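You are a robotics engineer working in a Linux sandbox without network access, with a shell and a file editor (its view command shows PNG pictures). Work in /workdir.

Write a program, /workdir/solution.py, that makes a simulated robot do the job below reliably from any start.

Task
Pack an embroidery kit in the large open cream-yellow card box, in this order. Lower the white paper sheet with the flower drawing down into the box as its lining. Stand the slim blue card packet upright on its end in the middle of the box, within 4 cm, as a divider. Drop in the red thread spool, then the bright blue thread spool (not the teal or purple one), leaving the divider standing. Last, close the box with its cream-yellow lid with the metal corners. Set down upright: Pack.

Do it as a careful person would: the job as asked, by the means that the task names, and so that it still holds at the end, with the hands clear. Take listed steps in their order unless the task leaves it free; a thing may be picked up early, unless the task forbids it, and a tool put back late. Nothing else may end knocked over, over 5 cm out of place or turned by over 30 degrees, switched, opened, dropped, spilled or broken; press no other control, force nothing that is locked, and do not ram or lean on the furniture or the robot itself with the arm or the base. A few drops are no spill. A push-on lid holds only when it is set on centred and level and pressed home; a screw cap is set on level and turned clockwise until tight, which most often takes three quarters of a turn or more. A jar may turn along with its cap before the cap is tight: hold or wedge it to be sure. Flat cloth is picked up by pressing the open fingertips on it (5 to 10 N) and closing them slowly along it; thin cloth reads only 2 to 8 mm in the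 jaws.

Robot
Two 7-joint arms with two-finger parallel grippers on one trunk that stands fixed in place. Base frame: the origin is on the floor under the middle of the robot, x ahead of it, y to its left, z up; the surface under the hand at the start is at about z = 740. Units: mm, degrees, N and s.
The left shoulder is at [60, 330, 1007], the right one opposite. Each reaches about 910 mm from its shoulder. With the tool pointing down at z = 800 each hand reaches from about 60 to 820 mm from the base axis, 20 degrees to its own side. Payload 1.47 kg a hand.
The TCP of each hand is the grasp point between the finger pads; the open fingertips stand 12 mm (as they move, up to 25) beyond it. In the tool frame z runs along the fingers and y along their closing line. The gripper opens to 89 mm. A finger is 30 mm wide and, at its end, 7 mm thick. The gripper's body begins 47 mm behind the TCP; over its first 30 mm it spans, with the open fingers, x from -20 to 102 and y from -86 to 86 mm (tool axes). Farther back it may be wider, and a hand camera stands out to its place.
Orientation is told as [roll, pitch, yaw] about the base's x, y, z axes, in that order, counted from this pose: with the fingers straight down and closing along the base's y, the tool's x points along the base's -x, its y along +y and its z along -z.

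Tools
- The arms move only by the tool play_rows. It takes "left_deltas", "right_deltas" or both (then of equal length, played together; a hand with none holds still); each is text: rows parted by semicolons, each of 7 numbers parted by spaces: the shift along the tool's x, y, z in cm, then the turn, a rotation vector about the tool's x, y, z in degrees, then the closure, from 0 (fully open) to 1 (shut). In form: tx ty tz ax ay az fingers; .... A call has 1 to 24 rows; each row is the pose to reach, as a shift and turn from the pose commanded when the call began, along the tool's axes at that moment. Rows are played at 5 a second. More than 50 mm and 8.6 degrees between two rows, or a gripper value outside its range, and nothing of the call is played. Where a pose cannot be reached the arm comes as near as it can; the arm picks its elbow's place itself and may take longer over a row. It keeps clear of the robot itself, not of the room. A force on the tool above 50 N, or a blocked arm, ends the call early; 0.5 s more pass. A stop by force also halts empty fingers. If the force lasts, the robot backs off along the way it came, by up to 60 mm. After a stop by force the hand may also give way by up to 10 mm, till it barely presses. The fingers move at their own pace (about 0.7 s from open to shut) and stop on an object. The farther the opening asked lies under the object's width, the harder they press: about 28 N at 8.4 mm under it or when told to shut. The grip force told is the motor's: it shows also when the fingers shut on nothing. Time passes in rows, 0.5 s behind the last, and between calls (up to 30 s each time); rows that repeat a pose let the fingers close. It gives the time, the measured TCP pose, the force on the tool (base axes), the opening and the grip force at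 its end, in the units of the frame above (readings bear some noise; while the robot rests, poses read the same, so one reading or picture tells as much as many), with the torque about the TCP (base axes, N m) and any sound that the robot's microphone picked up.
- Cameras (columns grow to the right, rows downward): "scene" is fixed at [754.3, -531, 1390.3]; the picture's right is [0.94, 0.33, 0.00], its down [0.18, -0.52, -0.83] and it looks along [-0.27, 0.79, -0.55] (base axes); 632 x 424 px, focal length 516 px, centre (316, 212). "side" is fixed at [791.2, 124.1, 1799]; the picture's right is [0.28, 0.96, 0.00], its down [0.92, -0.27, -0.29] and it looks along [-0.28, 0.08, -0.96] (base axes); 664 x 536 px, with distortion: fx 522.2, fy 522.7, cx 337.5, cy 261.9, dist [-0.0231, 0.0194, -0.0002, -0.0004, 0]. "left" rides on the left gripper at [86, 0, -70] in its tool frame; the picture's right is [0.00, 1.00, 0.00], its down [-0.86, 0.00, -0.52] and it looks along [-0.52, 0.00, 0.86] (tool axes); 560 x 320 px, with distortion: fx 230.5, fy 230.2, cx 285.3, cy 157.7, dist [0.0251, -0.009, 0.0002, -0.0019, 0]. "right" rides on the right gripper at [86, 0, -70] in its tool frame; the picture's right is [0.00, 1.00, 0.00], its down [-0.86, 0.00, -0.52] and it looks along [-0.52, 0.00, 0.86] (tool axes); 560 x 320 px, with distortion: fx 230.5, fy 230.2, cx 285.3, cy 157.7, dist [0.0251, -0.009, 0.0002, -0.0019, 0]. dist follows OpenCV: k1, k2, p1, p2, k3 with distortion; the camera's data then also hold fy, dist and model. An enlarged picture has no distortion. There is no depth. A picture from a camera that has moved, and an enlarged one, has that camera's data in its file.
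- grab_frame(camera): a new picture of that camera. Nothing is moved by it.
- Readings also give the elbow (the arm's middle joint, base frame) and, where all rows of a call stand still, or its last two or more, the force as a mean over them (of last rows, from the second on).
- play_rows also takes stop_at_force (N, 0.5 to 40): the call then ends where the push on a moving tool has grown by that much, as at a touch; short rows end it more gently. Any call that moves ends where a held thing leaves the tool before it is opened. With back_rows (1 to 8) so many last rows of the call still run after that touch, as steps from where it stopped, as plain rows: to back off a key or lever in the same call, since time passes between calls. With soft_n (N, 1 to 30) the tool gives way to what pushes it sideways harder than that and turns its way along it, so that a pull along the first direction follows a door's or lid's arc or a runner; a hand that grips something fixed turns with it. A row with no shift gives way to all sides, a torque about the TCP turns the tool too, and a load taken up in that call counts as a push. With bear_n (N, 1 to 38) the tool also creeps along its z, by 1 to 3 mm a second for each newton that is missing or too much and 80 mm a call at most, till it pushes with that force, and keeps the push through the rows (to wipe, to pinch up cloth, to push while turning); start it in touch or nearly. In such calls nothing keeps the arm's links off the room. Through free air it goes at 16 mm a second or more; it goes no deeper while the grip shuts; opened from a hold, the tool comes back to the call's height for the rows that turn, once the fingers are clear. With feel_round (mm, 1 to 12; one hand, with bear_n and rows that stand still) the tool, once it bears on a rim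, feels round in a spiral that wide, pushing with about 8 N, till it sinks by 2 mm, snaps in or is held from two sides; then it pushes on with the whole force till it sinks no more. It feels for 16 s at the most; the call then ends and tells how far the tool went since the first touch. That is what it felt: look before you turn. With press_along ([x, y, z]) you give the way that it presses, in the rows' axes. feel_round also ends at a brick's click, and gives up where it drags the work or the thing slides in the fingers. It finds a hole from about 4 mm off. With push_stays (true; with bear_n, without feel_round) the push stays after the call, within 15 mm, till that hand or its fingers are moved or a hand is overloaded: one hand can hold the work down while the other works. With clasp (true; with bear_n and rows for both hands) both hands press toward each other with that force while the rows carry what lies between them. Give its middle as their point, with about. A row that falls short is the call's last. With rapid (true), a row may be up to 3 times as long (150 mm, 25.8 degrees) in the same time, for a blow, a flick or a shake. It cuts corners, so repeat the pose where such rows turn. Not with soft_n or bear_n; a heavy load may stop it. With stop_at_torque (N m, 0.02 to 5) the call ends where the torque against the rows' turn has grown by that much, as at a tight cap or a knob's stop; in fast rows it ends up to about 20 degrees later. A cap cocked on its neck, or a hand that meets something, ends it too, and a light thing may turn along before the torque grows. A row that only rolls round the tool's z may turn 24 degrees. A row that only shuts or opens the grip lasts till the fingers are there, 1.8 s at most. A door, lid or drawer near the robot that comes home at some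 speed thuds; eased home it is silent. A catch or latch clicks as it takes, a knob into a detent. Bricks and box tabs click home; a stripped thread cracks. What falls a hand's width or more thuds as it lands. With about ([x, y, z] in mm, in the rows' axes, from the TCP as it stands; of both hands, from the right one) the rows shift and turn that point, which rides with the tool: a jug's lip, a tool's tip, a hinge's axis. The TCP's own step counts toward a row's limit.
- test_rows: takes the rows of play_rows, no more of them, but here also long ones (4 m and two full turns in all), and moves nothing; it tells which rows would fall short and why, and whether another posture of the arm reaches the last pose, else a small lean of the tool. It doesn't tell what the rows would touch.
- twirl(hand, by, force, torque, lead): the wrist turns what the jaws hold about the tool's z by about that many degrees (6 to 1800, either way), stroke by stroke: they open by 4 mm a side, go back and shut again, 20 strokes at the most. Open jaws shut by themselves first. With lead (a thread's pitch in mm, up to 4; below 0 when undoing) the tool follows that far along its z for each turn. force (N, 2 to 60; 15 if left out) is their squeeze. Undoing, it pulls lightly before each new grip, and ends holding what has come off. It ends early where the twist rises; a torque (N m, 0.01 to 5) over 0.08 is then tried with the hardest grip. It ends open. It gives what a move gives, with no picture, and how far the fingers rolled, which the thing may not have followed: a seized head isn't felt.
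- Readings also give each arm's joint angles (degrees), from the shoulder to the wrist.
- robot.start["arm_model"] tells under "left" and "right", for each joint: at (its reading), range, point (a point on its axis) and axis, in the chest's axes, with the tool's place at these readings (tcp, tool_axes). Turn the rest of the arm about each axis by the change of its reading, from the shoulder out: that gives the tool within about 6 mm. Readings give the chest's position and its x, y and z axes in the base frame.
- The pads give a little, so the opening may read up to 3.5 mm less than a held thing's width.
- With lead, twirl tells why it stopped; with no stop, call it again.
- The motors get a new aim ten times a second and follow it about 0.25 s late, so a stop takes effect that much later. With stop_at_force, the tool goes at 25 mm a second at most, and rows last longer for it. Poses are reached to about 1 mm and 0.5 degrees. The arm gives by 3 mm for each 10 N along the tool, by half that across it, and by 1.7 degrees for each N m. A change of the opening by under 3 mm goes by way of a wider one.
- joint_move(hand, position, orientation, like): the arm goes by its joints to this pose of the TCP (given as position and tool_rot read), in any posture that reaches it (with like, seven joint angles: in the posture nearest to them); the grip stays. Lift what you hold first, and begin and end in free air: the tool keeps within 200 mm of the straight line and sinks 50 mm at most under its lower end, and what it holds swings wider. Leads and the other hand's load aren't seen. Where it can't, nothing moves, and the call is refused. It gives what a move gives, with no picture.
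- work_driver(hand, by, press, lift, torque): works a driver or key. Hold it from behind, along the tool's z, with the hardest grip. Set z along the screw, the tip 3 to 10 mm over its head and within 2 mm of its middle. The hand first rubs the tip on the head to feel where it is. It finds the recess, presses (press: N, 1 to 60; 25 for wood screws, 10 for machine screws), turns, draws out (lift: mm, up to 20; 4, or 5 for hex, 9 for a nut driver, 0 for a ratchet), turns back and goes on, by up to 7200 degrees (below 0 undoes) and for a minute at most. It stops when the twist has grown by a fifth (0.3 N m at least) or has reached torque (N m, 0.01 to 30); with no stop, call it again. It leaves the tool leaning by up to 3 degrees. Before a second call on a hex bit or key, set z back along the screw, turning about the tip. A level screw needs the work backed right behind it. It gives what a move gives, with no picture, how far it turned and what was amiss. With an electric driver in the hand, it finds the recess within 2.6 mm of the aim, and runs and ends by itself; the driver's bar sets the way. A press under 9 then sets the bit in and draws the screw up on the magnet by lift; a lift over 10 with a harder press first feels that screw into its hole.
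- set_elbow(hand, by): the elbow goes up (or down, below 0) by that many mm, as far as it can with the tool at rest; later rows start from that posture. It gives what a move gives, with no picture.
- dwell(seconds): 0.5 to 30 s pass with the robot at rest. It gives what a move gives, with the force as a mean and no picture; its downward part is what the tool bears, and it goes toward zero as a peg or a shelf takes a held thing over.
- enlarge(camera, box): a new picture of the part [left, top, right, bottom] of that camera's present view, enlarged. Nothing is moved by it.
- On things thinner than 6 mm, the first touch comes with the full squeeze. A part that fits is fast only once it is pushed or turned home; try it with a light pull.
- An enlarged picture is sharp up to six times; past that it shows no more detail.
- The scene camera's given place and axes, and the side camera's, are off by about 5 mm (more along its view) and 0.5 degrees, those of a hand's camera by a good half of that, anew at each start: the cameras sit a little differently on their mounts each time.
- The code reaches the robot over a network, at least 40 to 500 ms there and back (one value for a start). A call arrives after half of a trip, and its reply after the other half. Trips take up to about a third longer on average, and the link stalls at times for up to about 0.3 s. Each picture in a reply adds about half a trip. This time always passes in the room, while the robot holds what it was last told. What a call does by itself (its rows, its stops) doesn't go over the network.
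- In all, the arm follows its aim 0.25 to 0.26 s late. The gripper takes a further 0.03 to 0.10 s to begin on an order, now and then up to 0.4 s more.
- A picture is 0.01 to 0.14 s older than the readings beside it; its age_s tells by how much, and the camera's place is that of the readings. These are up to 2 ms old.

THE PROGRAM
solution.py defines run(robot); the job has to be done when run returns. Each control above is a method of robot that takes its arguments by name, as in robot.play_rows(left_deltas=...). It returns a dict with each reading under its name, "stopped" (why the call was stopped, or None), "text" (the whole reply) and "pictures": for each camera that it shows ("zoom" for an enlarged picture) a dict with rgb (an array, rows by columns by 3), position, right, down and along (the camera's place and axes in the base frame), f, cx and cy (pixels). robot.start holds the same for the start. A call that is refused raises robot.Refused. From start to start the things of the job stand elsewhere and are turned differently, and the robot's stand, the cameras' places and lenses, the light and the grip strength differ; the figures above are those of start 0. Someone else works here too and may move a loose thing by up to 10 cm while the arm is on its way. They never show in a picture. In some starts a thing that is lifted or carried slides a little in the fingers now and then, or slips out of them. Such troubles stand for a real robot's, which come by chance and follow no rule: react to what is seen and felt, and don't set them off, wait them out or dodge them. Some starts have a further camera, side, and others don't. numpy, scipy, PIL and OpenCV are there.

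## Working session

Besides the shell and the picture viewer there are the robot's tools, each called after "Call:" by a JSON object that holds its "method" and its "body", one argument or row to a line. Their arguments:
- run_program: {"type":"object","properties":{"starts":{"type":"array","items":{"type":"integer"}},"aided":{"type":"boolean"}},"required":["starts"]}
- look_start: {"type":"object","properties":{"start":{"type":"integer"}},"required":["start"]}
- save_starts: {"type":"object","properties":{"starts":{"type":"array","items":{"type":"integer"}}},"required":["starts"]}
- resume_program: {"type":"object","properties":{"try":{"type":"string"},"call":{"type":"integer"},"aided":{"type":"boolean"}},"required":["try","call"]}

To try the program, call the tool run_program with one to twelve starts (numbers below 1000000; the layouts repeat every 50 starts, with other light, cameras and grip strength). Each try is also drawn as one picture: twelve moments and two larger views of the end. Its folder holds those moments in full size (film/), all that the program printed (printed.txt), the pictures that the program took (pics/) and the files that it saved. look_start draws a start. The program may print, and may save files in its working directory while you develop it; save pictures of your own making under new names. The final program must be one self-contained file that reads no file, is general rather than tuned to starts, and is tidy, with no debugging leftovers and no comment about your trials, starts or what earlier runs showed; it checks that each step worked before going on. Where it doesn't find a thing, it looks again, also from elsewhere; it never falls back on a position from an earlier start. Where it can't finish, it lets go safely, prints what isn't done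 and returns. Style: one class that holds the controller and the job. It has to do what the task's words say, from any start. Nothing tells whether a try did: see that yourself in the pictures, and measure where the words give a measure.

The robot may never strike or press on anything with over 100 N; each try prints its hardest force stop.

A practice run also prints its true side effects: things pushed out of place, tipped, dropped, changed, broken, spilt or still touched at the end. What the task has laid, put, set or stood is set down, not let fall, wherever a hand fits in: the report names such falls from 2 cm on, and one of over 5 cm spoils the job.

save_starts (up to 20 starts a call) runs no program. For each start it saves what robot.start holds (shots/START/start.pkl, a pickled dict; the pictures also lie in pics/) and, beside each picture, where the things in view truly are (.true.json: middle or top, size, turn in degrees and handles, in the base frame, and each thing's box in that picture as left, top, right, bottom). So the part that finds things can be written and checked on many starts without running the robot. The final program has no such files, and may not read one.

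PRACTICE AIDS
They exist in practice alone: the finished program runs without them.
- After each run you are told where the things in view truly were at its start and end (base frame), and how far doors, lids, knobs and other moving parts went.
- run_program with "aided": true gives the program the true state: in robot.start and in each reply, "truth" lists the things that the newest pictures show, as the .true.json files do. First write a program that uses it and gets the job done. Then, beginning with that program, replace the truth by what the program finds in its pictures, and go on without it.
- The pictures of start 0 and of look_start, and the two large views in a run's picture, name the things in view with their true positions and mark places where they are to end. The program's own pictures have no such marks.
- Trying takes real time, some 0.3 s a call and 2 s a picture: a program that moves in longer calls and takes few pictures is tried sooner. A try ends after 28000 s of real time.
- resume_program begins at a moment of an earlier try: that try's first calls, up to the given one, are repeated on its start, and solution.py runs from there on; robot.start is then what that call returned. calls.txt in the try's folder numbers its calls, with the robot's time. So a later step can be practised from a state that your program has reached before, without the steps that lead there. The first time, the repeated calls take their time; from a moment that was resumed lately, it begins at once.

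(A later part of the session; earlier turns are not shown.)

View /workdir/m.png

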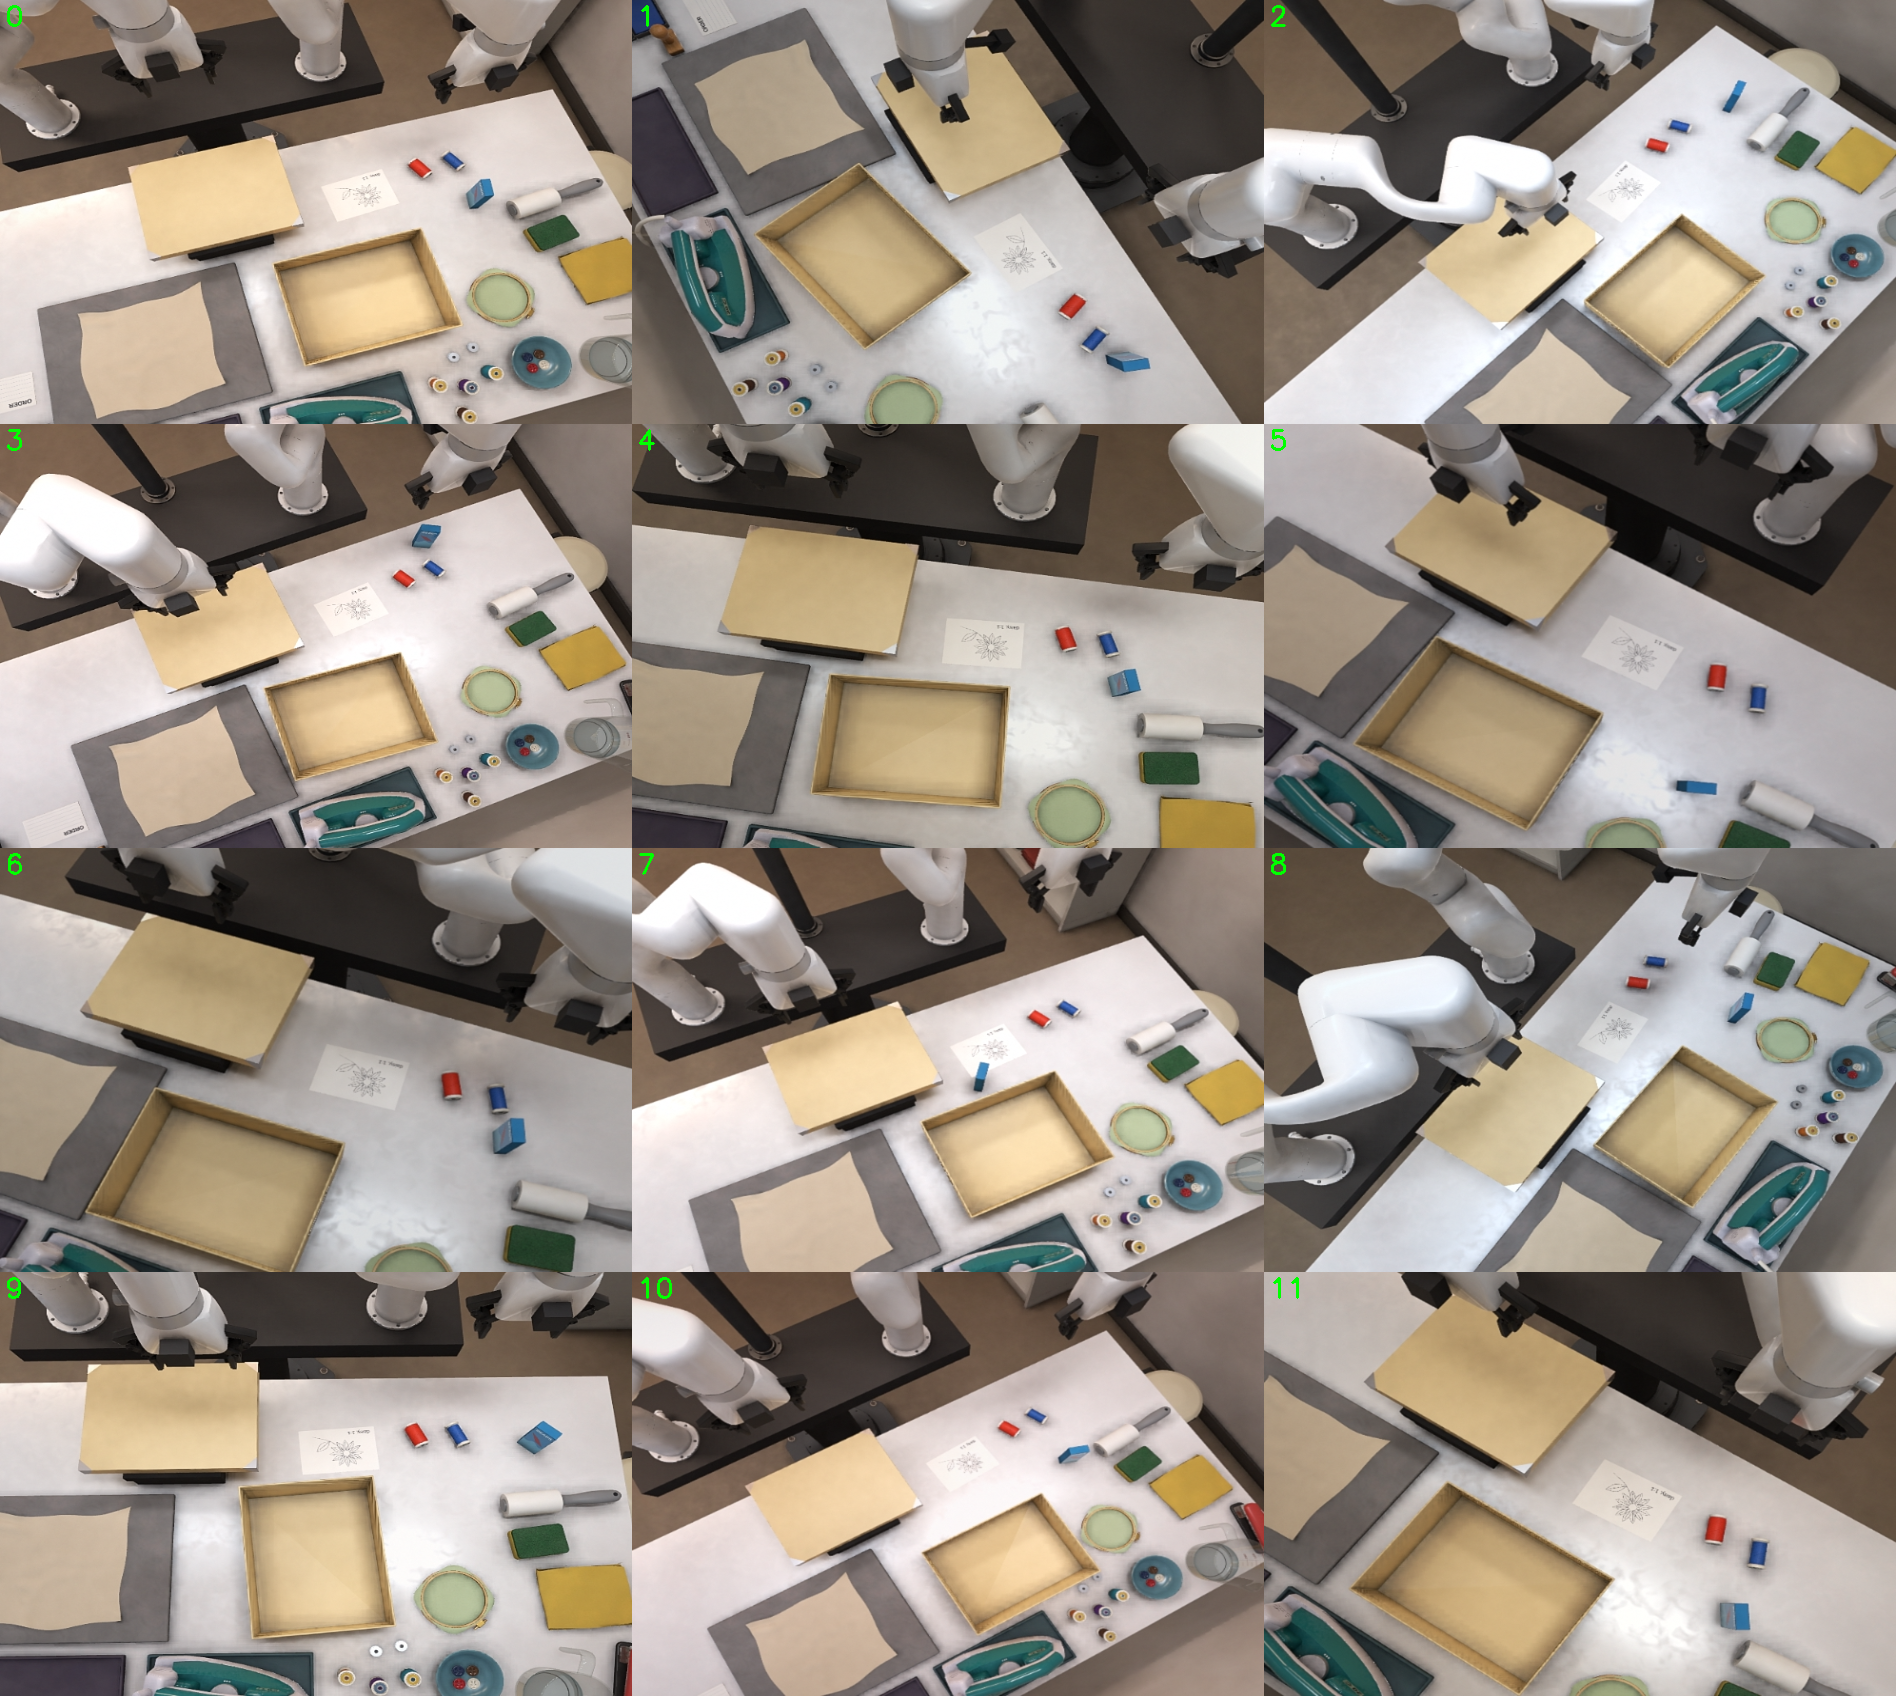

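```bash
cd /workdir; cat > base.py <<'E'
import numpy as np, cv2, pickle
from scipy.spatial.transform import Rotation as Rot, Slerp
R0=np.diag([-1.,1.,-1.])
def rot(r=0,p=0,y=0): return Rot.from_euler('xyz',[r,p,y],degrees=True).as_matrix()@R0
def rpy(R): return Rot.from_matrix(R@R0).as_euler('xyz',degrees=True)
def Rax(v,deg):
    v=np.array(v,float); return Rot.from_rotvec(v/np.linalg.norm(v)*np.radians(deg)).as_matrix()
A=lambda *a: np.array(a,float)
class B:
    def __init__(s,robot):
        s.r=robot; s.st=dict(robot.start); s.truth={}; s.n=0
        s.grip={h:(0.0 if s.st[h+'_opening']>80 else 1.0) for h in('left','right')}
        s.upd(robot.start)
    def upd(s,rep):
        s.rep=rep
        for k,v in rep.items():
            if k!='pictures': s.st[k]=v
        tr=rep.get('truth')
        if tr:
            th=tr['things'] if isinstance(tr,dict) else tr
            sp=[]
            for t in th:
                if 'top' in t: continue
                if t['name']=='thread spool': sp.append(t)
                s.truth[t['name']]=t
            if sp: s.truth['spools']=sp
        return rep
    def pose(s,h): return np.array(s.st[h+'_position'],float),rot(*s.st[h+'_tool_rot'])
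    def F(s,h): return np.array(s.st[h+'_ft_force'],float)
    def show(s,tag,h='left'):
        st=s.st
        print(tag,'t',st['t'],h,st[h+'_position'],st[h+'_tool_rot'],'F',st[h+'_ft_force'],'M',st[h+'_moment'],'open',st[h+'_opening'],st[h+'_gripper_force'],'stop',s.rep.get('stopped'),'q',st[h+'_joint angles'])
    def rows(s,h,poses):
        p0,Ra=s.pose(h); out=[]
        for p,R,g in poses:
            d=Ra.T@(p-p0)/10; w=Rot.from_matrix(Ra.T@R).as_rotvec(degrees=True)
            out.append(' '.join('%.4f'%v for v in [*d,*w,g]))
        return ';'.join(out)
    def line(s,p0,Ra,p1,Rb,g0,g1,n):
        sl=Slerp([0,1],Rot.from_matrix([Ra,Rb]))
        return [(p0+(p1-p0)*k/n,sl(k/n).as_matrix(),g0+(g1-g0)*k/n) for k in range(1,n+1)]
    def move(s,tg,step=40,astep=7.5,n=None,hold=0,**kw):
        # tg: hand -> (p,R,g)
        N=1; T={}
        for h,(p,R,g) in tg.items():
            p0,Ra=s.pose(h)
            p=p0 if p is None else np.array(p,float); R=Ra if R is None else R; g=s.grip[h] if g is None else g
            T[h]=(p0,Ra,p,R,s.grip[h],g)
            N=max(N,int(np.ceil(np.linalg.norm(p-p0)/step)),int(np.ceil(np.degrees(Rot.from_matrix(Ra.T@R).magnitude())/astep)))
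        if n: N=max(N,n)
        L={h:s.line(*T[h],N) for h in T}
        for h in L: L[h]+=[L[h][-1]]*hold
        N+=hold
        for i in range(0,N,24):
            a={h+'_deltas':s.rows(h,L[h][i:i+24]) for h in L}
            rep=s.upd(s.r.play_rows(**a,**kw))
            for h in L: s.grip[h]=L[h][i:i+24][-1][2]
            if rep['stopped']: break
        return rep
    def go(s,h,p=None,R=None,g=None,**kw): return s.move({h:(p,R,g)},**kw)
    def pic(s,cam,name=None):
        rep=s.upd(s.r.grab_frame(camera=cam)); p=rep['pictures'][cam]; s.save(p,name or cam); return p
    def zoom(s,cam,box,name=None):
        rep=s.upd(s.r.enlarge(camera=cam,box=[int(v) for v in box])); p=rep['pictures']['zoom']; s.save(p,name or 'z'+cam); return p
    def save(s,p,name):
        s.n+=1
        cv2.imwrite('m%02d_%s.png'%(s.n,name),p['rgb'][:,:,::-1])
        pickle.dump((p,{k:v for k,v in s.st.items() if k!='arm_model'},s.truth),open('m%02d_%s.pkl'%(s.n,name),'wb'))
    def proj(s,p,X):
        d=np.array(X,float)-p['position']; z=d@p['along']
        return np.stack([p['cx']+p['f']*(d@p['right'])/z,p['cy']+p['f']*(d@p['down'])/z],-1)
    def zoomat(s,cam,X,half,name=None):
        p=s.r.start['pictures'].get(cam) if cam in('scene','side') else None
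        if p is None:
            p=s.cams.get(cam) if hasattr(s,'cams') else None
        if p is None: p=s.pic(cam)
        u,v=s.proj(p,X); H,W=p['rgb'].shape[:2]; hv=half*H/W
        u=np.clip(u,half,W-half); v=np.clip(v,hv,H-hv)
        return s.zoom(cam,[u-half,v-hv,u+half,v+hv],name)
E
cat > exp1.py <<'E'
def run(robot):
    import time,os
    print(os.getcwd(), robot.start.keys()); print(robot.start['truth'])
    b=B(robot)
    sh=np.array(b.truth['pattern sheet']['centre'])
    t0=time.time()
    rep=b.go('left',sh+A(0,0,120),rot(0,0,4)); b.show('above'); print(rep['text'],list(rep['pictures']),time.time()-t0)
    b.zoomat('scene',sh+A(0,0,200),130,'grip')
    print(b.rep['text'],{k:v for k,v in b.rep['pictures']['zoom'].items() if k!='rgb'},b.rep['pictures']['zoom']['rgb'].shape,time.time()-t0)
    b.pic('left')
    b.go('left',sh+A(0,0,25)); b.show('near')
    rep=b.go('left',sh+A(0,0,0),stop_at_force=3,step=3); b.show('touch'); print(rep['text'])
    rep=b.go('left',None,None,0.0,n=4,bear_n=6); b.show('bear'); print(rep['text'])
    for g in (0.3,0.6,1.0):
        rep=b.go('left',None,None,g,n=6,bear_n=6); b.show('close'); print(rep['text'],time.time()-t0)
        b.zoomat('scene',sh+A(0,0,30),70,'pinch'); b.pic('left')
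    p,_=b.pose('left')
    b.go('left',p+A(0,0,30),step=10); b.show('lift')
    b.zoomat('scene',sh+A(0,0,30),70,'lift'); b.pic('left')
    b.go('left',p+A(0,0,200)); b.show('lift')
    b.zoomat('scene',sh+A(0,0,200),90,'lift'); b.pic('left')
    print(b.truth['pattern sheet'],time.time()-t0)
E
cat base.py exp1.py > solution.py
```

```text
(no output)
```

Call:
{"method": "run_program", "body": {
  "starts": [0],
  "aided": true
}}

```text
start 0: the program ran to its end; ended at 24 s after 21 calls; force stops 0; side effects: pattern sheet is still touched; picture: runs/003_start0/film.png
truly, at the start (base frame, mm): pattern sheet middle [480.0, 300.0, 740.0]; cream storage box middle [740.0, 220.0, 802.0], turned 0.0 degrees; bead pack middle [566.0, 535.0, 795.0], turned 170.0 degrees; cream storage box top [740.0, 220.0, 744.0], turned 0.0 degrees; thread spool middle [450.0, 450.0, 755.0], turned -105.0 degrees; thread spool middle [450.0, 530.0, 755.0], turned -105.0 degrees; cream storage box lid middle [430.0, 0.0, 835.0], turned 0.0 degrees; archive box lid middle [430.0, 0.0, 806.0], turned 0.0 degrees; archive box middle [430.0, 0.0, 778.0], turned 0.0 degrees; lint roller middle [610.0, 710.0, 766.0], turned -85.0 degrees
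truly, at the end (base frame, mm): pattern sheet middle [483.0, 303.0, 937.0]; cream storage box middle [740.0, 220.0, 802.0], turned 0.0 degrees; bead pack middle [566.0, 535.0, 795.0], turned 170.0 degrees; cream storage box top [740.0, 220.0, 744.0], turned 0.0 degrees; thread spool middle [450.0, 450.0, 755.0], turned -105.0 degrees; thread spool middle [450.0, 530.0, 755.0], turned -105.0 degrees; cream storage box lid middle [430.0, 0.0, 835.0], turned 0.0 degrees; archive box lid middle [430.0, 0.0, 806.0], turned 0.0 degrees; archive box middle [430.0, 0.0, 778.0], turned 0.0 degrees; lint roller middle [610.0, 710.0, 766.0], turned -85.0 degrees
.1, 0.1, 6.2] M [-0.03, 0.05, 0.04] open 35.8 1.3 stop None q [-112.2, -29.1, 118.9, 136.4, 44.9, 37.1, 155.8]
t: 12.4
left_position: [481.2, 300.9, 765.4]
left_tool_rot: [0.0, -0.4, 4.1]
left_ft_force: [1.1, 0.1, 6.2]
left_mean force: [0.44, 0.31, 7.97]
left_moment: [-0.03, 0.05, 0.04]
left_opening: 35.8
left_gripper_force: 1.3
left_joint angles: [-112.2, -29.1, 118.9, 136.4, 44.9, 37.1, 155.8]
left_elbow: [163.7, 196.8, 1250.3]
right_position: [318.3, 34.0, 1150.4]
right_tool_rot: [0.0, 0.0, 0.0]
right_ft_force: [-0.2, -1.3, 0.6]
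right_mean force: [-0.04, -0.27, -0.07]
right_moment: [0.04, -0.02, -0.02]
right_opening: 88.7
right_gripper_force: 0.1
right_joint angles: [50.2, -4.0, 4.1, 91.1, 0.3, 92.8, -125.6]
right_elbow: [78.4, -301.3, 1301.2]
left joints allow a turn about the tool's z of: [360.0, -20.0]
chest position: [-0.1, -0.2, 1006.9]
chest axes: [[1.0, 0.0, 0.0001], [0.0, 1.0, 0.0001], [-0.0001, -0.0001, 1.0]] 31.27233910560608
close t 20.2 left [481.0, 301.6, 766.0] [0.0, -0.2, 4.1] F [-1.0, 0.0, 7.7] M [0.05, 0.05, 0.01] open 7.1 3.1 stop None q [-112.0, -29.4, 118.5, 136.3, 45.1, 37.5, 155.6]
t: 20.2
left_position: [481.0, 301.6, 766.0]
left_tool_rot: [0.0, -0.2, 4.1]
left_ft_force: [-1.0, 0.0, 7.7]
left_mean force: [-0.41, -0.09, 6.09]
left_moment: [0.05, 0.05, 0.01]
left_opening: 7.1
left_gripper_force: 3.1
left_joint angles: [-112.0, -29.4, 118.5, 136.3, 45.1, 37.5, 155.6]
left_elbow: [166.1, 194.3, 1253.4]
right_position: [318.3, 33.9, 1150.4]
right_tool_rot: [0.0, 0.0, 0.0]
right_ft_force: [0.5, -0.5, -0.2]
right_mean force: [-0.12, -0.05, 0.03]
right_moment: [-0.01, 0.01, -0.02]
right_opening: 88.7
right_gripper_force: 0.0
right_joint angles: [50.2, -4.0, 4.1, 91.1, 0.3, 92.8, -125.6]
right_elbow: [78.4, -301.3, 1301.2]
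left joints allow a turn about the tool's z of: [360.0, -20.0]
chest position: [-0.1, -0.3, 1006.9]
chest axes: [[1.0, 0.0, 0.0001], [0.0, 1.0, 0.0001], [-0.0001, -0.0001, 1.0]] 54.09324789047241
lift t 21.7 left [479.5, 300.9, 792.2] [0.0, 0.0, 4.1] F [0.6, 0.7, -0.3] M [-0.03, 0.0, 0.02] open 1.6 27.0 stop None q [-105.5, -26.5, 110.8, 136.7, 39.9, 40.5, 159.1]
lift t 23.5 left [481.5, 301.7, 965.2] [0.0, 0.0, 4.1] F [-0.7, 0.9, 0.7] M [0.01, 0.01, 0.01] open 1.6 27.1 stop None q [-75.8, -30.8, 69.4, 125.1, 30.7, 69.7, 163.1]
{'name': 'pattern sheet', 'centre': [483.0, 303.0, 937.0], 'corners': [[536.0, 295.0, 904.0], [534.0, 325.0, 908.0], [429.0, 317.0, 908.0], [431.0, 285.0, 905.0]], 'top_z': 977.0} 70.075767993927
```

```bash
cd /workdir/runs/003_start0; ls . pics film; cat calls.txt | cut -c1-200; head -c 7000 printed.txt
```

```text
.:
calls.txt
film
film.png
m01_grip.pkl
m01_grip.png
m02_left.pkl
m02_left.png
m03_pinch.pkl
m03_pinch.png
m04_left.pkl
m04_left.png
m05_pinch.pkl
m05_pinch.png
m06_left.pkl
m06_left.png
m07_pinch.pkl
m07_pinch.png
m08_left.pkl
m08_left.png
m09_lift.pkl
m09_lift.png
m10_left.pkl
m10_left.png
m11_lift.pkl
m11_lift.png
m12_left.pkl
m12_left.png
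pics
printed.txt
solution.py

film:
00_0s.png
01_0s.png
02_6s.png
03_6s.png
04_6s.png
05_12s.png
06_12s.png
07_20s.png
08_20s.png
09_20s.png
10_24s.png
11_24s.png

pics:
000_left.json
000_left.png
000_right.json
000_right.png
000_scene.json
000_scene.png
000_side.json
000_side.png
002_zoom.json
002_zoom.png
003_left.json
003_left.png
009_zoom.json
009_zoom.png
010_left.json
010_left.png
013_zoom.json
013_zoom.png
014_left.json
014_left.png
017_zoom.json
017_zoom.png
018_left.json
018_left.png
020_zoom.json
020_zoom.png
021_left.json
021_left.png
023_zoom.json
023_zoom.png
024_left.json
024_left.png
1 2.3 s play_rows
2 2.4 s enlarge
3 2.5 s grab_frame
4 3.8 s play_rows
5 5.8 s play_rows
6 7.2 s play_rows
7 10.1 s play_rows
8 10.2 s enlarge
9 10.3 s grab_frame
10 12.4 s play_rows
11 12.4 s enlarge
12 12.6 s grab_frame
13 20.2 s play_rows
14 20.3 s enlarge
15 20.5 s grab_frame
16 21.7 s play_rows
17 21.8 s enlarge
18 21.9 s grab_frame
19 23.5 s play_rows
20 23.6 s enlarge
21 23.8 s grab_frame
/workdir/runs/003_start0 dict_keys(['stopped', 'text', 't', 'left_position', 'left_tool_rot', 'left_ft_force', 'left_moment', 'left_opening', 'left_gripper_force', 'left_joint angles', 'left_elbow', 'right_position', 'right_tool_rot', 'right_ft_force', 'right_moment', 'right_opening', 'right_gripper_force', 'right_joint angles', 'right_elbow', 'chest position', 'chest axes', 'truth', 'pictures', 'arm_model'])
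[{'name': 'pattern sheet', 'centre': [480.0, 300.0, 740.0], 'corners': [[538.0, 230.0, 740.0], [527.0, 377.0, 740.0], [422.0, 370.0, 740.0], [433.0, 222.0, 740.0]], 'top_z': 741.0}, {'name': 'cream storage box', 'centre': [740.0, 220.0, 802.0], 'size': [230.0, 299.0, 124.0], 'yaw': 0.0, 'tilt': 0, 'foot_top_z': [740.0, 864.0]}, {'name': 'bead pack', 'centre': [566.0, 535.0, 795.0], 'size': [44.0, 20.0, 110.0], 'yaw': 170.0, 'tilt': 0, 'foot_top_z': [740.0, 850.0]}, {'name': 'cream storage box', 'top': [740.0, 220.0, 744.0], 'size': [218.0, 287.0], 'yaw': 0.0}, {'name': 'thread spool', 'centre': [450.0, 450.0, 755.0], 'size': [30.0, 30.0, 56.0], 'yaw': -105.0, 'tilt': 90, 'foot_top_z': [740.0, 770.0]}, {'name': 'thread spool', 'centre': [450.0, 530.0, 755.0], 'size': [30.0, 30.0, 56.0], 'yaw': -105.0, 'tilt': 90, 'foot_top_z': [740.0, 770.0]}, {'name': 'cream storage box lid', 'centre': [430.0, 0.0, 835.0], 'size': [238.0, 307.0, 32.0], 'yaw': 0.0, 'tilt': 0, 'foot_top_z': [819.0, 851.0]}, {'name': 'archive box lid', 'centre': [430.0, 0.0, 806.0], 'size': [260.0, 175.0, 26.0], 'yaw': 0.0, 'tilt': 0, 'foot_top_z': [793.0, 819.0]}, {'name': 'archive box', 'centre': [430.0, 0.0, 778.0], 'size': [252.0, 167.0, 76.0], 'yaw': 0.0, 'tilt': 0, 'foot_top_z': [740.0, 816.0]}, {'name': 'lint roller', 'centre': [610.0, 710.0, 766.0], 'size': [217.0, 51.0, 51.0], 'yaw': -85.0, 'tilt': 0, 'foot_top_z': [740.0, 791.0], 'handles': [[605.0, 766.0, 766.0]]}]
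above t 2.3 left [481.1, 299.8, 857.6] [0.3, 0.0, 4.0] F [-0.6, 0.2, -0.5] M [-0.01, 0.02, 0.01] open 88.8 0.0 stop None q [-88.4, -11.9, 91.9, 135.7, 16.5, 45.1, 175.8]
t: 2.3
left_position: [481.1, 299.8, 857.6]
left_tool_rot: [0.3, 0.0, 4.0]
left_ft_force: [-0.6, 0.2, -0.5]
left_moment: [-0.01, 0.02, 0.01]
left_opening: 88.8
left_gripper_force: 0.0
left_joint angles: [-88.4, -11.9, 91.9, 135.7, 16.5, 45.1, 175.8]
left_elbow: [111.7, 266.6, 1292.7]
right_position: [318.5, 33.9, 1150.3]
right_tool_rot: [0.0, 0.0, 0.0]
right_ft_force: [0.6, 0.0, -0.8]
right_moment: [0.05, 0.02, 0.0]
right_opening: 88.7
right_gripper_force: 0.2
right_joint angles: [50.2, -4.0, 4.1, 91.2, 0.3, 92.8, -125.6]
right_elbow: [78.3, -301.2, 1301.4]
left joints allow a turn about the tool's z of: [360.0, -20.0]
chest position: [0.1, -0.2, 1006.9]
chest axes: [[1.0, -0.0001, 0.0], [0.0001, 1.0, 0.0], [0.0, 0.0, 1.0]] [] 3.1669304370880127
2.42 times; it has an f, cx and cy of its own {'position': array([ 754.3, -531. , 1390.3]), 'right': array([0.9448, 0.3277, 0.    ]), 'down': array([ 0.1811, -0.5219, -0.8336]), 'along': array([-0.2732,  0.7875, -0.5524]), 'f': 1250.2, 'cx': 301.5, 'cy': 351.3, 'age_s': 0.041} (424, 632, 3) 4.8571836948394775
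near t 3.8 left [478.5, 298.7, 767.0] [0.2, 0.0, 4.1] F [0.5, 0.1, 0.2] M [0.01, 0.01, 0.01] open 88.8 0.1 stop None q [-111.6, -28.4, 118.6, 136.7, 43.3, 37.1, 157.3]
touch t 5.8 left [479.9, 300.4, 753.4] [0.2, -0.1, 4.0] F [0.5, 0.6, 0.8] M [-0.08, 0.0, 0.0] open 88.8 0.2 stop stopped in row 7 (left hand): the force on the tool changed by as much as was asked; the commanded pose now lies on the row's line, as far along as the tool got q [-114.6, -30.5, 122.0, 136.2, 46.7, 36.0, 154.7]
t: 5.8
left_position: [479.9, 300.4, 753.4]
left_tool_rot: [0.2, -0.1, 4.0]
left_ft_force: [0.5, 0.6, 0.8]
left_moment: [-0.08, 0.0, 0.0]
left_opening: 88.8
left_gripper_force: 0.2
left_joint angles: [-114.6, -30.5, 122.0, 136.2, 46.7, 36.0, 154.7]
left_elbow: [172.6, 189.9, 1245.7]
right_position: [318.4, 34.0, 1150.4]
right_tool_rot: [0.0, 0.0, 0.0]
right_ft_force: [0.1, -0.8, -0.2]
right_moment: [0.02, -0.03, -0.01]
right_opening: 88.7
right_gripper_force: 0.0
right_joint angles: [50.2, -4.0, 4.1, 91.1, 0.3, 92.8, -125.6]
right_elbow: [78.4, -301.3, 1301.2]
left joints allow a turn about the tool's z of: [360.0, -20.0]
chest position: [-0.0, -0.2, 1006.9]
chest axes: [[1.0, 0.0, 0.0], [0.0, 1.0, 0.0], [0.0, 0.0, 1.0]]
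stopped in row 7 (left hand): the force on the tool changed by as much as was asked; the commanded pose now lies on the row's line, as far along as the tool got
bear t 7.2 left [480.7, 300.3, 753.2] [0.1, -0.2, 4.0] F [-0.8, -0.3, 7.6] M [-0.1, 0.07, -0.05] open 89.2 0.2 stop None q [-114.8, -30.6, 122.2, 136.0, 47.0, 36.0, 154.5]
t: 7.2
left_position: [480.7, 300.3, 753.2]
left_tool_rot: [0.1, -0.2, 4.0]
left_ft_force: [-0.8, -0.3, 7.6]
left_mean force: [-1.33, 0.08, 5.97]
left_moment: [-0.1, 0.07, -0.05]
left_opening: 89.2
left_gripper_force: 0.2
left_joint angles: [-114.8, -30.6, 122.2, 136.0, 47.0, 36.0, 154.5]
left_elbow: [171.9, 190.1, 1249.1]
right_position: [318.3, 33.9, 1150.4]
right_tool_rot: [0.0, 0.0, 0.0]
right_ft_force: [-0.2, -0.3, 0.4]
right_mean force: [0.45, 0.02, 0.08]
right_moment: [-0.03, 0.02, 0.02]
right_opening: 88.7
right_gripper_force: 0.0
right_joint angles: [50.2, -4.0, 4.1, 91.1, 0.3, 92.8, -125.6]
right_elbow: [78.4, -301.3, 1301.2]
left joints allow a turn about the tool's z of: [360.0, -20.0]
chest position: [-0.1, -0.3, 1006.9]
chest axes: [[1.0, 0.0, 0.0001], [0.0, 1.0, 0.0001], [-0.0001, -0.0001, 1.0]]
close t 10.1 left [481.6, 300.7, 761.8] [0.0, -0.2, 4.2] F [0.3, -0.7, 6.4] M [0.05, 0.0, -0.03] open 62.1 1.8 stop None q [-113.2, -29.7, 120.0, 136.1, 45.6, 36.9, 155.5]
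t: 10.1
left_position: [481.6, 300.7, 761.8]
left_tool_rot: [0.0, -0.2, 4.2]
left_ft_force: [0.3, -0.7, 6.4]
left_mean force: [0.33, 0.4, 9.03]
left_moment: [0.05, 0.0, -0.03]
left_opening: 62.1
left_gripper_force: 1.8
left_joint angles: [-113.2, -29.7, 120.0, 136.1, 45.6, 36.9, 155.5]
left_elbow: [166.5, 192.6, 1250.6]
right_position: [318.3, 33.9, 1150.4]
right_tool_rot: [0.0, 0.0, 0.0]
right_ft_force: [-0.8, -0.5, 0.6]
right_mean force: [0.14, -0.11, 0.06]
right_moment: [0.0, -0.03, 0.01]
right_opening: 88.7
right_gripper_force: 0.2
right_joint angles: [50.2, -4.0, 4.1, 91.1, 0.3, 92.8, -125.6]
right_elbow: [78.4, -301.3, 1301.2]
left joints allow a turn about the tool's z of: [360.0, -20.0]
chest position: [-0.1, -0.3, 1006.9]
chest axes: [[1.0, 0.0, 0.0001], [0.0, 1.0, 0.0001], [-0.0001, -0.0001, 1.0]] 23.22534418106079
close t 12.4 left [481.2, 300.9, 765.4] [0.0, -0.4, 4.1] F [1.1, 0.1, 6.2] M [-0.03, 0.05, 0.04] open 35.8 1.3 stop None q [-112.2, -29.1, 118.9, 136.4, 44.9, 37.1, 155.8]
t: 12.4
left_position: [481.2, 300.9, 765.4]
left_tool_rot: [0.0, -0.4, 4.1]
left_ft_force: [1.1, 0.1, 6.2]
left_mean force: [0.44, 0.31, 7.97]
left_moment: [-0.03, 0.05, 0.04]
left_opening: 35.8
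left_gripper_force: 1.3
left_joint angles: [-112.2, -29.1, 118.9, 136.4, 44.9, 37.1, 155.8]
left_elbow: [163.7, 196.8, 1250.3]
rig
```

View /workdir/runs/003_start0/film.png

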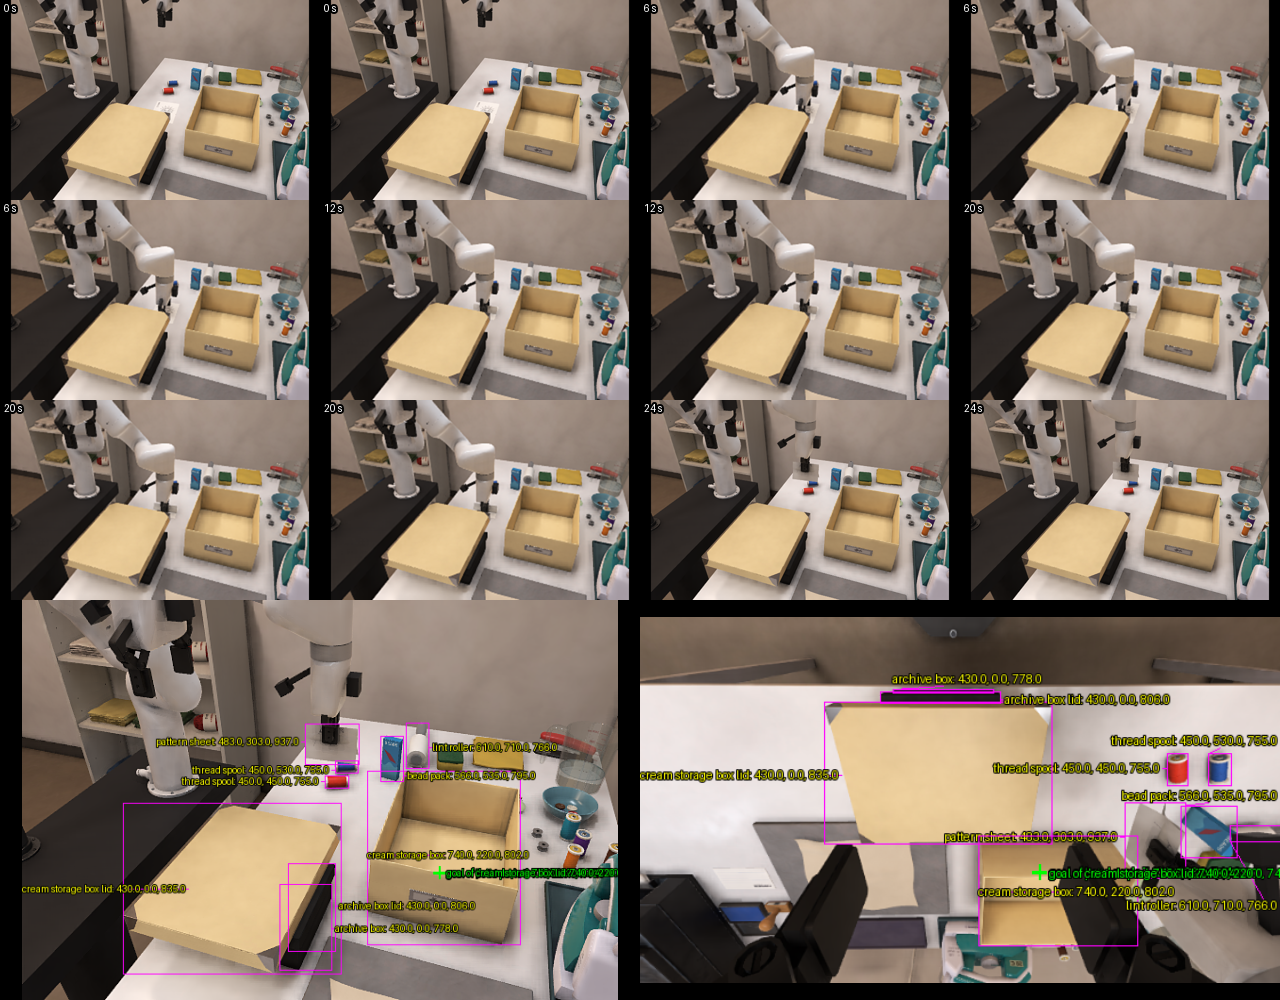

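```bash
cd /workdir; cat > tile.py <<'E'
import sys,cv2,numpy as np,os
nc=int(sys.argv[1]); fs=sys.argv[2:]
ims=[]
for f in fs:
    im=cv2.imread(f); h,w=im.shape[:2]; k=min(632/w,440/h); im=cv2.resize(im,None,fx=k,fy=k,interpolation=cv2.INTER_AREA if k<1 else cv2.INTER_LINEAR)
    c=np.zeros((440,632,3),np.uint8); c[:im.shape[0],:im.shape[1]]=im[:440,:632]
    cv2.putText(c,os.path.basename(f)[:-4],(5,18),0,0.6,(0,255,0),2); ims.append(c)
while len(ims)%nc: ims.append(ims[0]*0)
cv2.imwrite('/workdir/m.png',np.vstack([np.hstack(ims[i:i+nc]) for i in range(0,len(ims),nc)]))
E
python3 tile.py 3 runs/003_start0/m*.png
```

```text
(no output)
```

View /workdir/m.png

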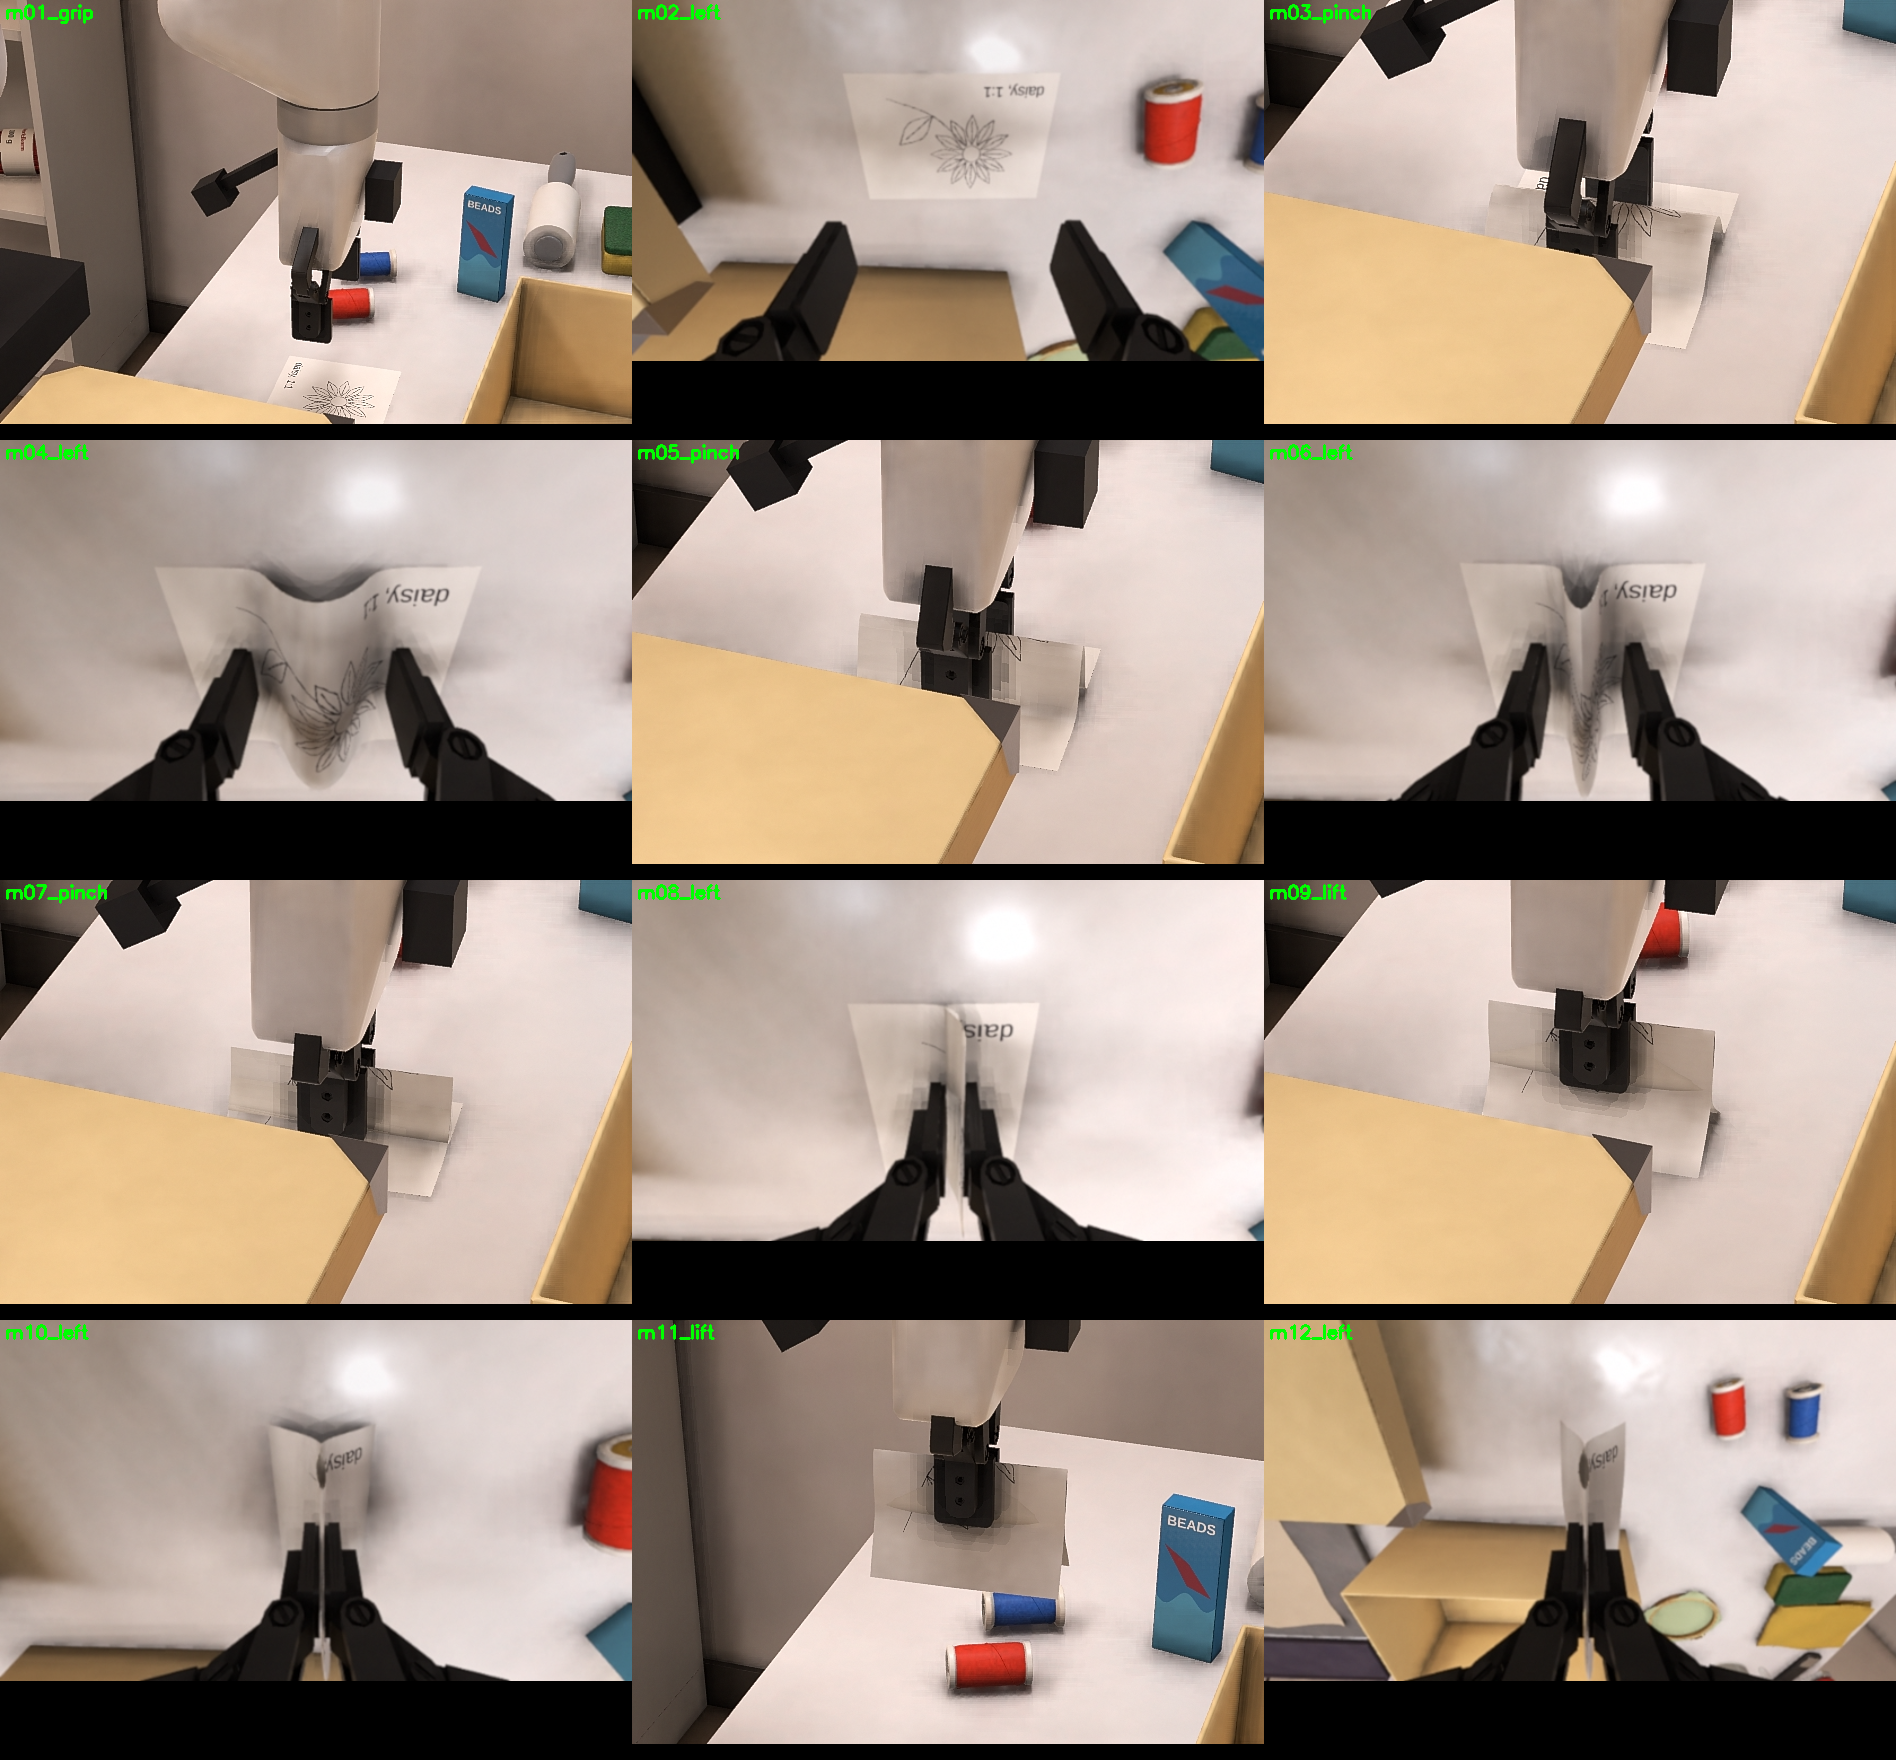

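```bash
cd /workdir; cat > exp2.py <<'E'
def run(robot):
    import time,os
    b=B(robot); b.grip['left']=1.0
    print(list(robot.start['pictures']))
    bx=A(740,220,744)
    b.go('left',bx+A(0,0,220),rot(0,0,0)); b.show('above')
    b.pic('left'); b.pic('side'); 
    b.go('left',bx+A(0,0,55)); b.show('near')
    b.pic('left'); b.pic('scene')
    rep=b.go('left',bx+A(0,0,32),step=5,stop_at_force=3); b.show('touch')
    b.pic('left')
    for g in (0.8,0.5,0.0):
        rep=b.go('left',None,None,g,n=4); b.show('open')
        b.pic('left')
    b.go('left',bx+A(0,0,200)); b.show('up')
    b.pic('left')
    print(b.truth['pattern sheet'])
    b.go('left',bx+A(-200,100,300)); b.show('up')
    b.zoom('side',[280,280,500,460])
    print(b.truth['pattern sheet'])
E
cat base.py exp2.py > solution.py
```

```text
(no output)
```

Call:
{"method": "resume_program", "body": {
  "try": "003_start0",
  "call": 21,
  "aided": true
}}

```text
start 0: the program ran to its end; ended at 39 s after 18 calls; force stops 0; side effects: none; picture: runs/004_start0/film.png
truly, at the start (base frame, mm): pattern sheet middle [480.0, 300.0, 740.0]; cream storage box middle [740.0, 220.0, 802.0], turned 0.0 degrees; bead pack middle [566.0, 535.0, 795.0], turned 170.0 degrees; cream storage box top [740.0, 220.0, 744.0], turned 0.0 degrees; thread spool middle [450.0, 450.0, 755.0], turned -105.0 degrees; thread spool middle [450.0, 530.0, 755.0], turned -105.0 degrees; cream storage box lid middle [430.0, 0.0, 835.0], turned 0.0 degrees; archive box lid middle [430.0, 0.0, 806.0], turned 0.0 degrees; archive box middle [430.0, 0.0, 778.0], turned 0.0 degrees; lint roller middle [610.0, 710.0, 766.0], turned -85.0 degrees
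truly, at the end (base frame, mm): pattern sheet middle [742.0, 205.0, 749.0]; cream storage box middle [740.0, 220.0, 802.0], turned 0.0 degrees; bead pack middle [566.0, 535.0, 795.0], turned 170.0 degrees; cream storage box top [740.0, 220.0, 744.0], turned 0.0 degrees; thread spool middle [450.0, 450.0, 755.0], turned -105.0 degrees; thread spool middle [450.0, 530.0, 755.0], turned -105.0 degrees; cream storage box lid middle [430.0, 0.0, 835.0], turned 0.0 degrees; archive box lid middle [430.0, 0.0, 806.0], turned 0.0 degrees; archive box middle [430.0, 0.0, 778.0], turned 0.0 degrees
truly, parts that move: teal iron dial turns from 0 (shut) to 270 (open) degrees: 0 at the start, 0 to 0 on the way, 0 at the end
['left']
above t 24.6 left [740.4, 220.0, 966.8] [0.3, -0.3, 0.3] F [-0.2, -0.3, 0.2] M [-0.07, -0.04, 0.02] open 1.4 6.3 stop None q [-155.8, -69.8, 95.2, 27.5, 75.6, 105.2, 176.0]
near t 26.4 left [740.4, 218.3, 798.9] [-0.1, -0.3, 0.0] F [-0.4, -0.2, -0.2] M [0.02, 0.01, 0.03] open 1.4 7.1 stop None q [-139.4, -83.2, 95.2, 56.5, 81.6, 89.2, 164.4]
touch t 28.3 left [738.6, 220.4, 776.0] [-0.1, -0.2, -0.1] F [0.6, 0.2, 0.5] M [0.02, 0.03, 0.01] open 1.4 7.7 stop None q [-138.8, -84.8, 96.3, 58.1, 82.5, 87.2, 163.5]
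open t 29.8 left [738.7, 220.5, 776.2] [-0.1, -0.3, 0.0] F [-0.5, 0.6, 0.6] M [-0.03, 0.01, 0.04] open 18.1 0.1 stop None q [-138.8, -84.8, 96.3, 58.1, 82.5, 87.2, 163.6]
open t 31.5 left [738.7, 220.5, 776.2] [-0.1, -0.3, 0.0] F [0.2, -0.4, -0.6] M [-0.03, 0.01, 0.04] open 44.2 0.1 stop None q [-138.8, -84.8, 96.3, 58.1, 82.5, 87.2, 163.6]
open t 33.8 left [738.7, 220.5, 776.2] [-0.1, -0.3, 0.0] F [-0.5, -0.5, -0.8] M [0.03, 0.01, -0.03] open 89.1 0.1 stop None q [-138.8, -84.8, 96.3, 58.1, 82.5, 87.2, 163.6]
up t 35.5 left [740.3, 219.8, 943.5] [0.0, -0.3, -0.1] F [1.1, -0.3, -0.2] M [0.02, 0.06, 0.02] open 89.1 0.1 stop None q [-148.9, -71.6, 92.6, 39.0, 76.3, 102.3, 171.0]
{'name': 'pattern sheet', 'centre': [742.0, 205.0, 749.0], 'corners': [[793.0, 135.0, 744.0], [791.0, 270.0, 744.0], [687.0, 263.0, 744.0], [689.0, 140.0, 745.0]], 'top_z': 764.0}
up t 38.5 left [541.6, 320.0, 1046.4] [-0.1, -0.4, 0.0] F [0.3, -0.1, -0.2] M [0.01, -0.06, 0.02] open 89.1 0.0 stop None q [-141.4, -98.4, 32.6, 96.3, 96.5, 147.5, 130.7]
{'name': 'pattern sheet', 'centre': [742.0, 205.0, 749.0], 'corners': [[793.0, 135.0, 744.0], [791.0, 270.0, 744.0], [687.0, 263.0, 744.0], [689.0, 140.0, 745.0]], 'top_z': 764.0}
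```

```bash
cd /workdir; python3 tile.py 3 runs/004_start0/m*.png
```

```text
(no output)
```

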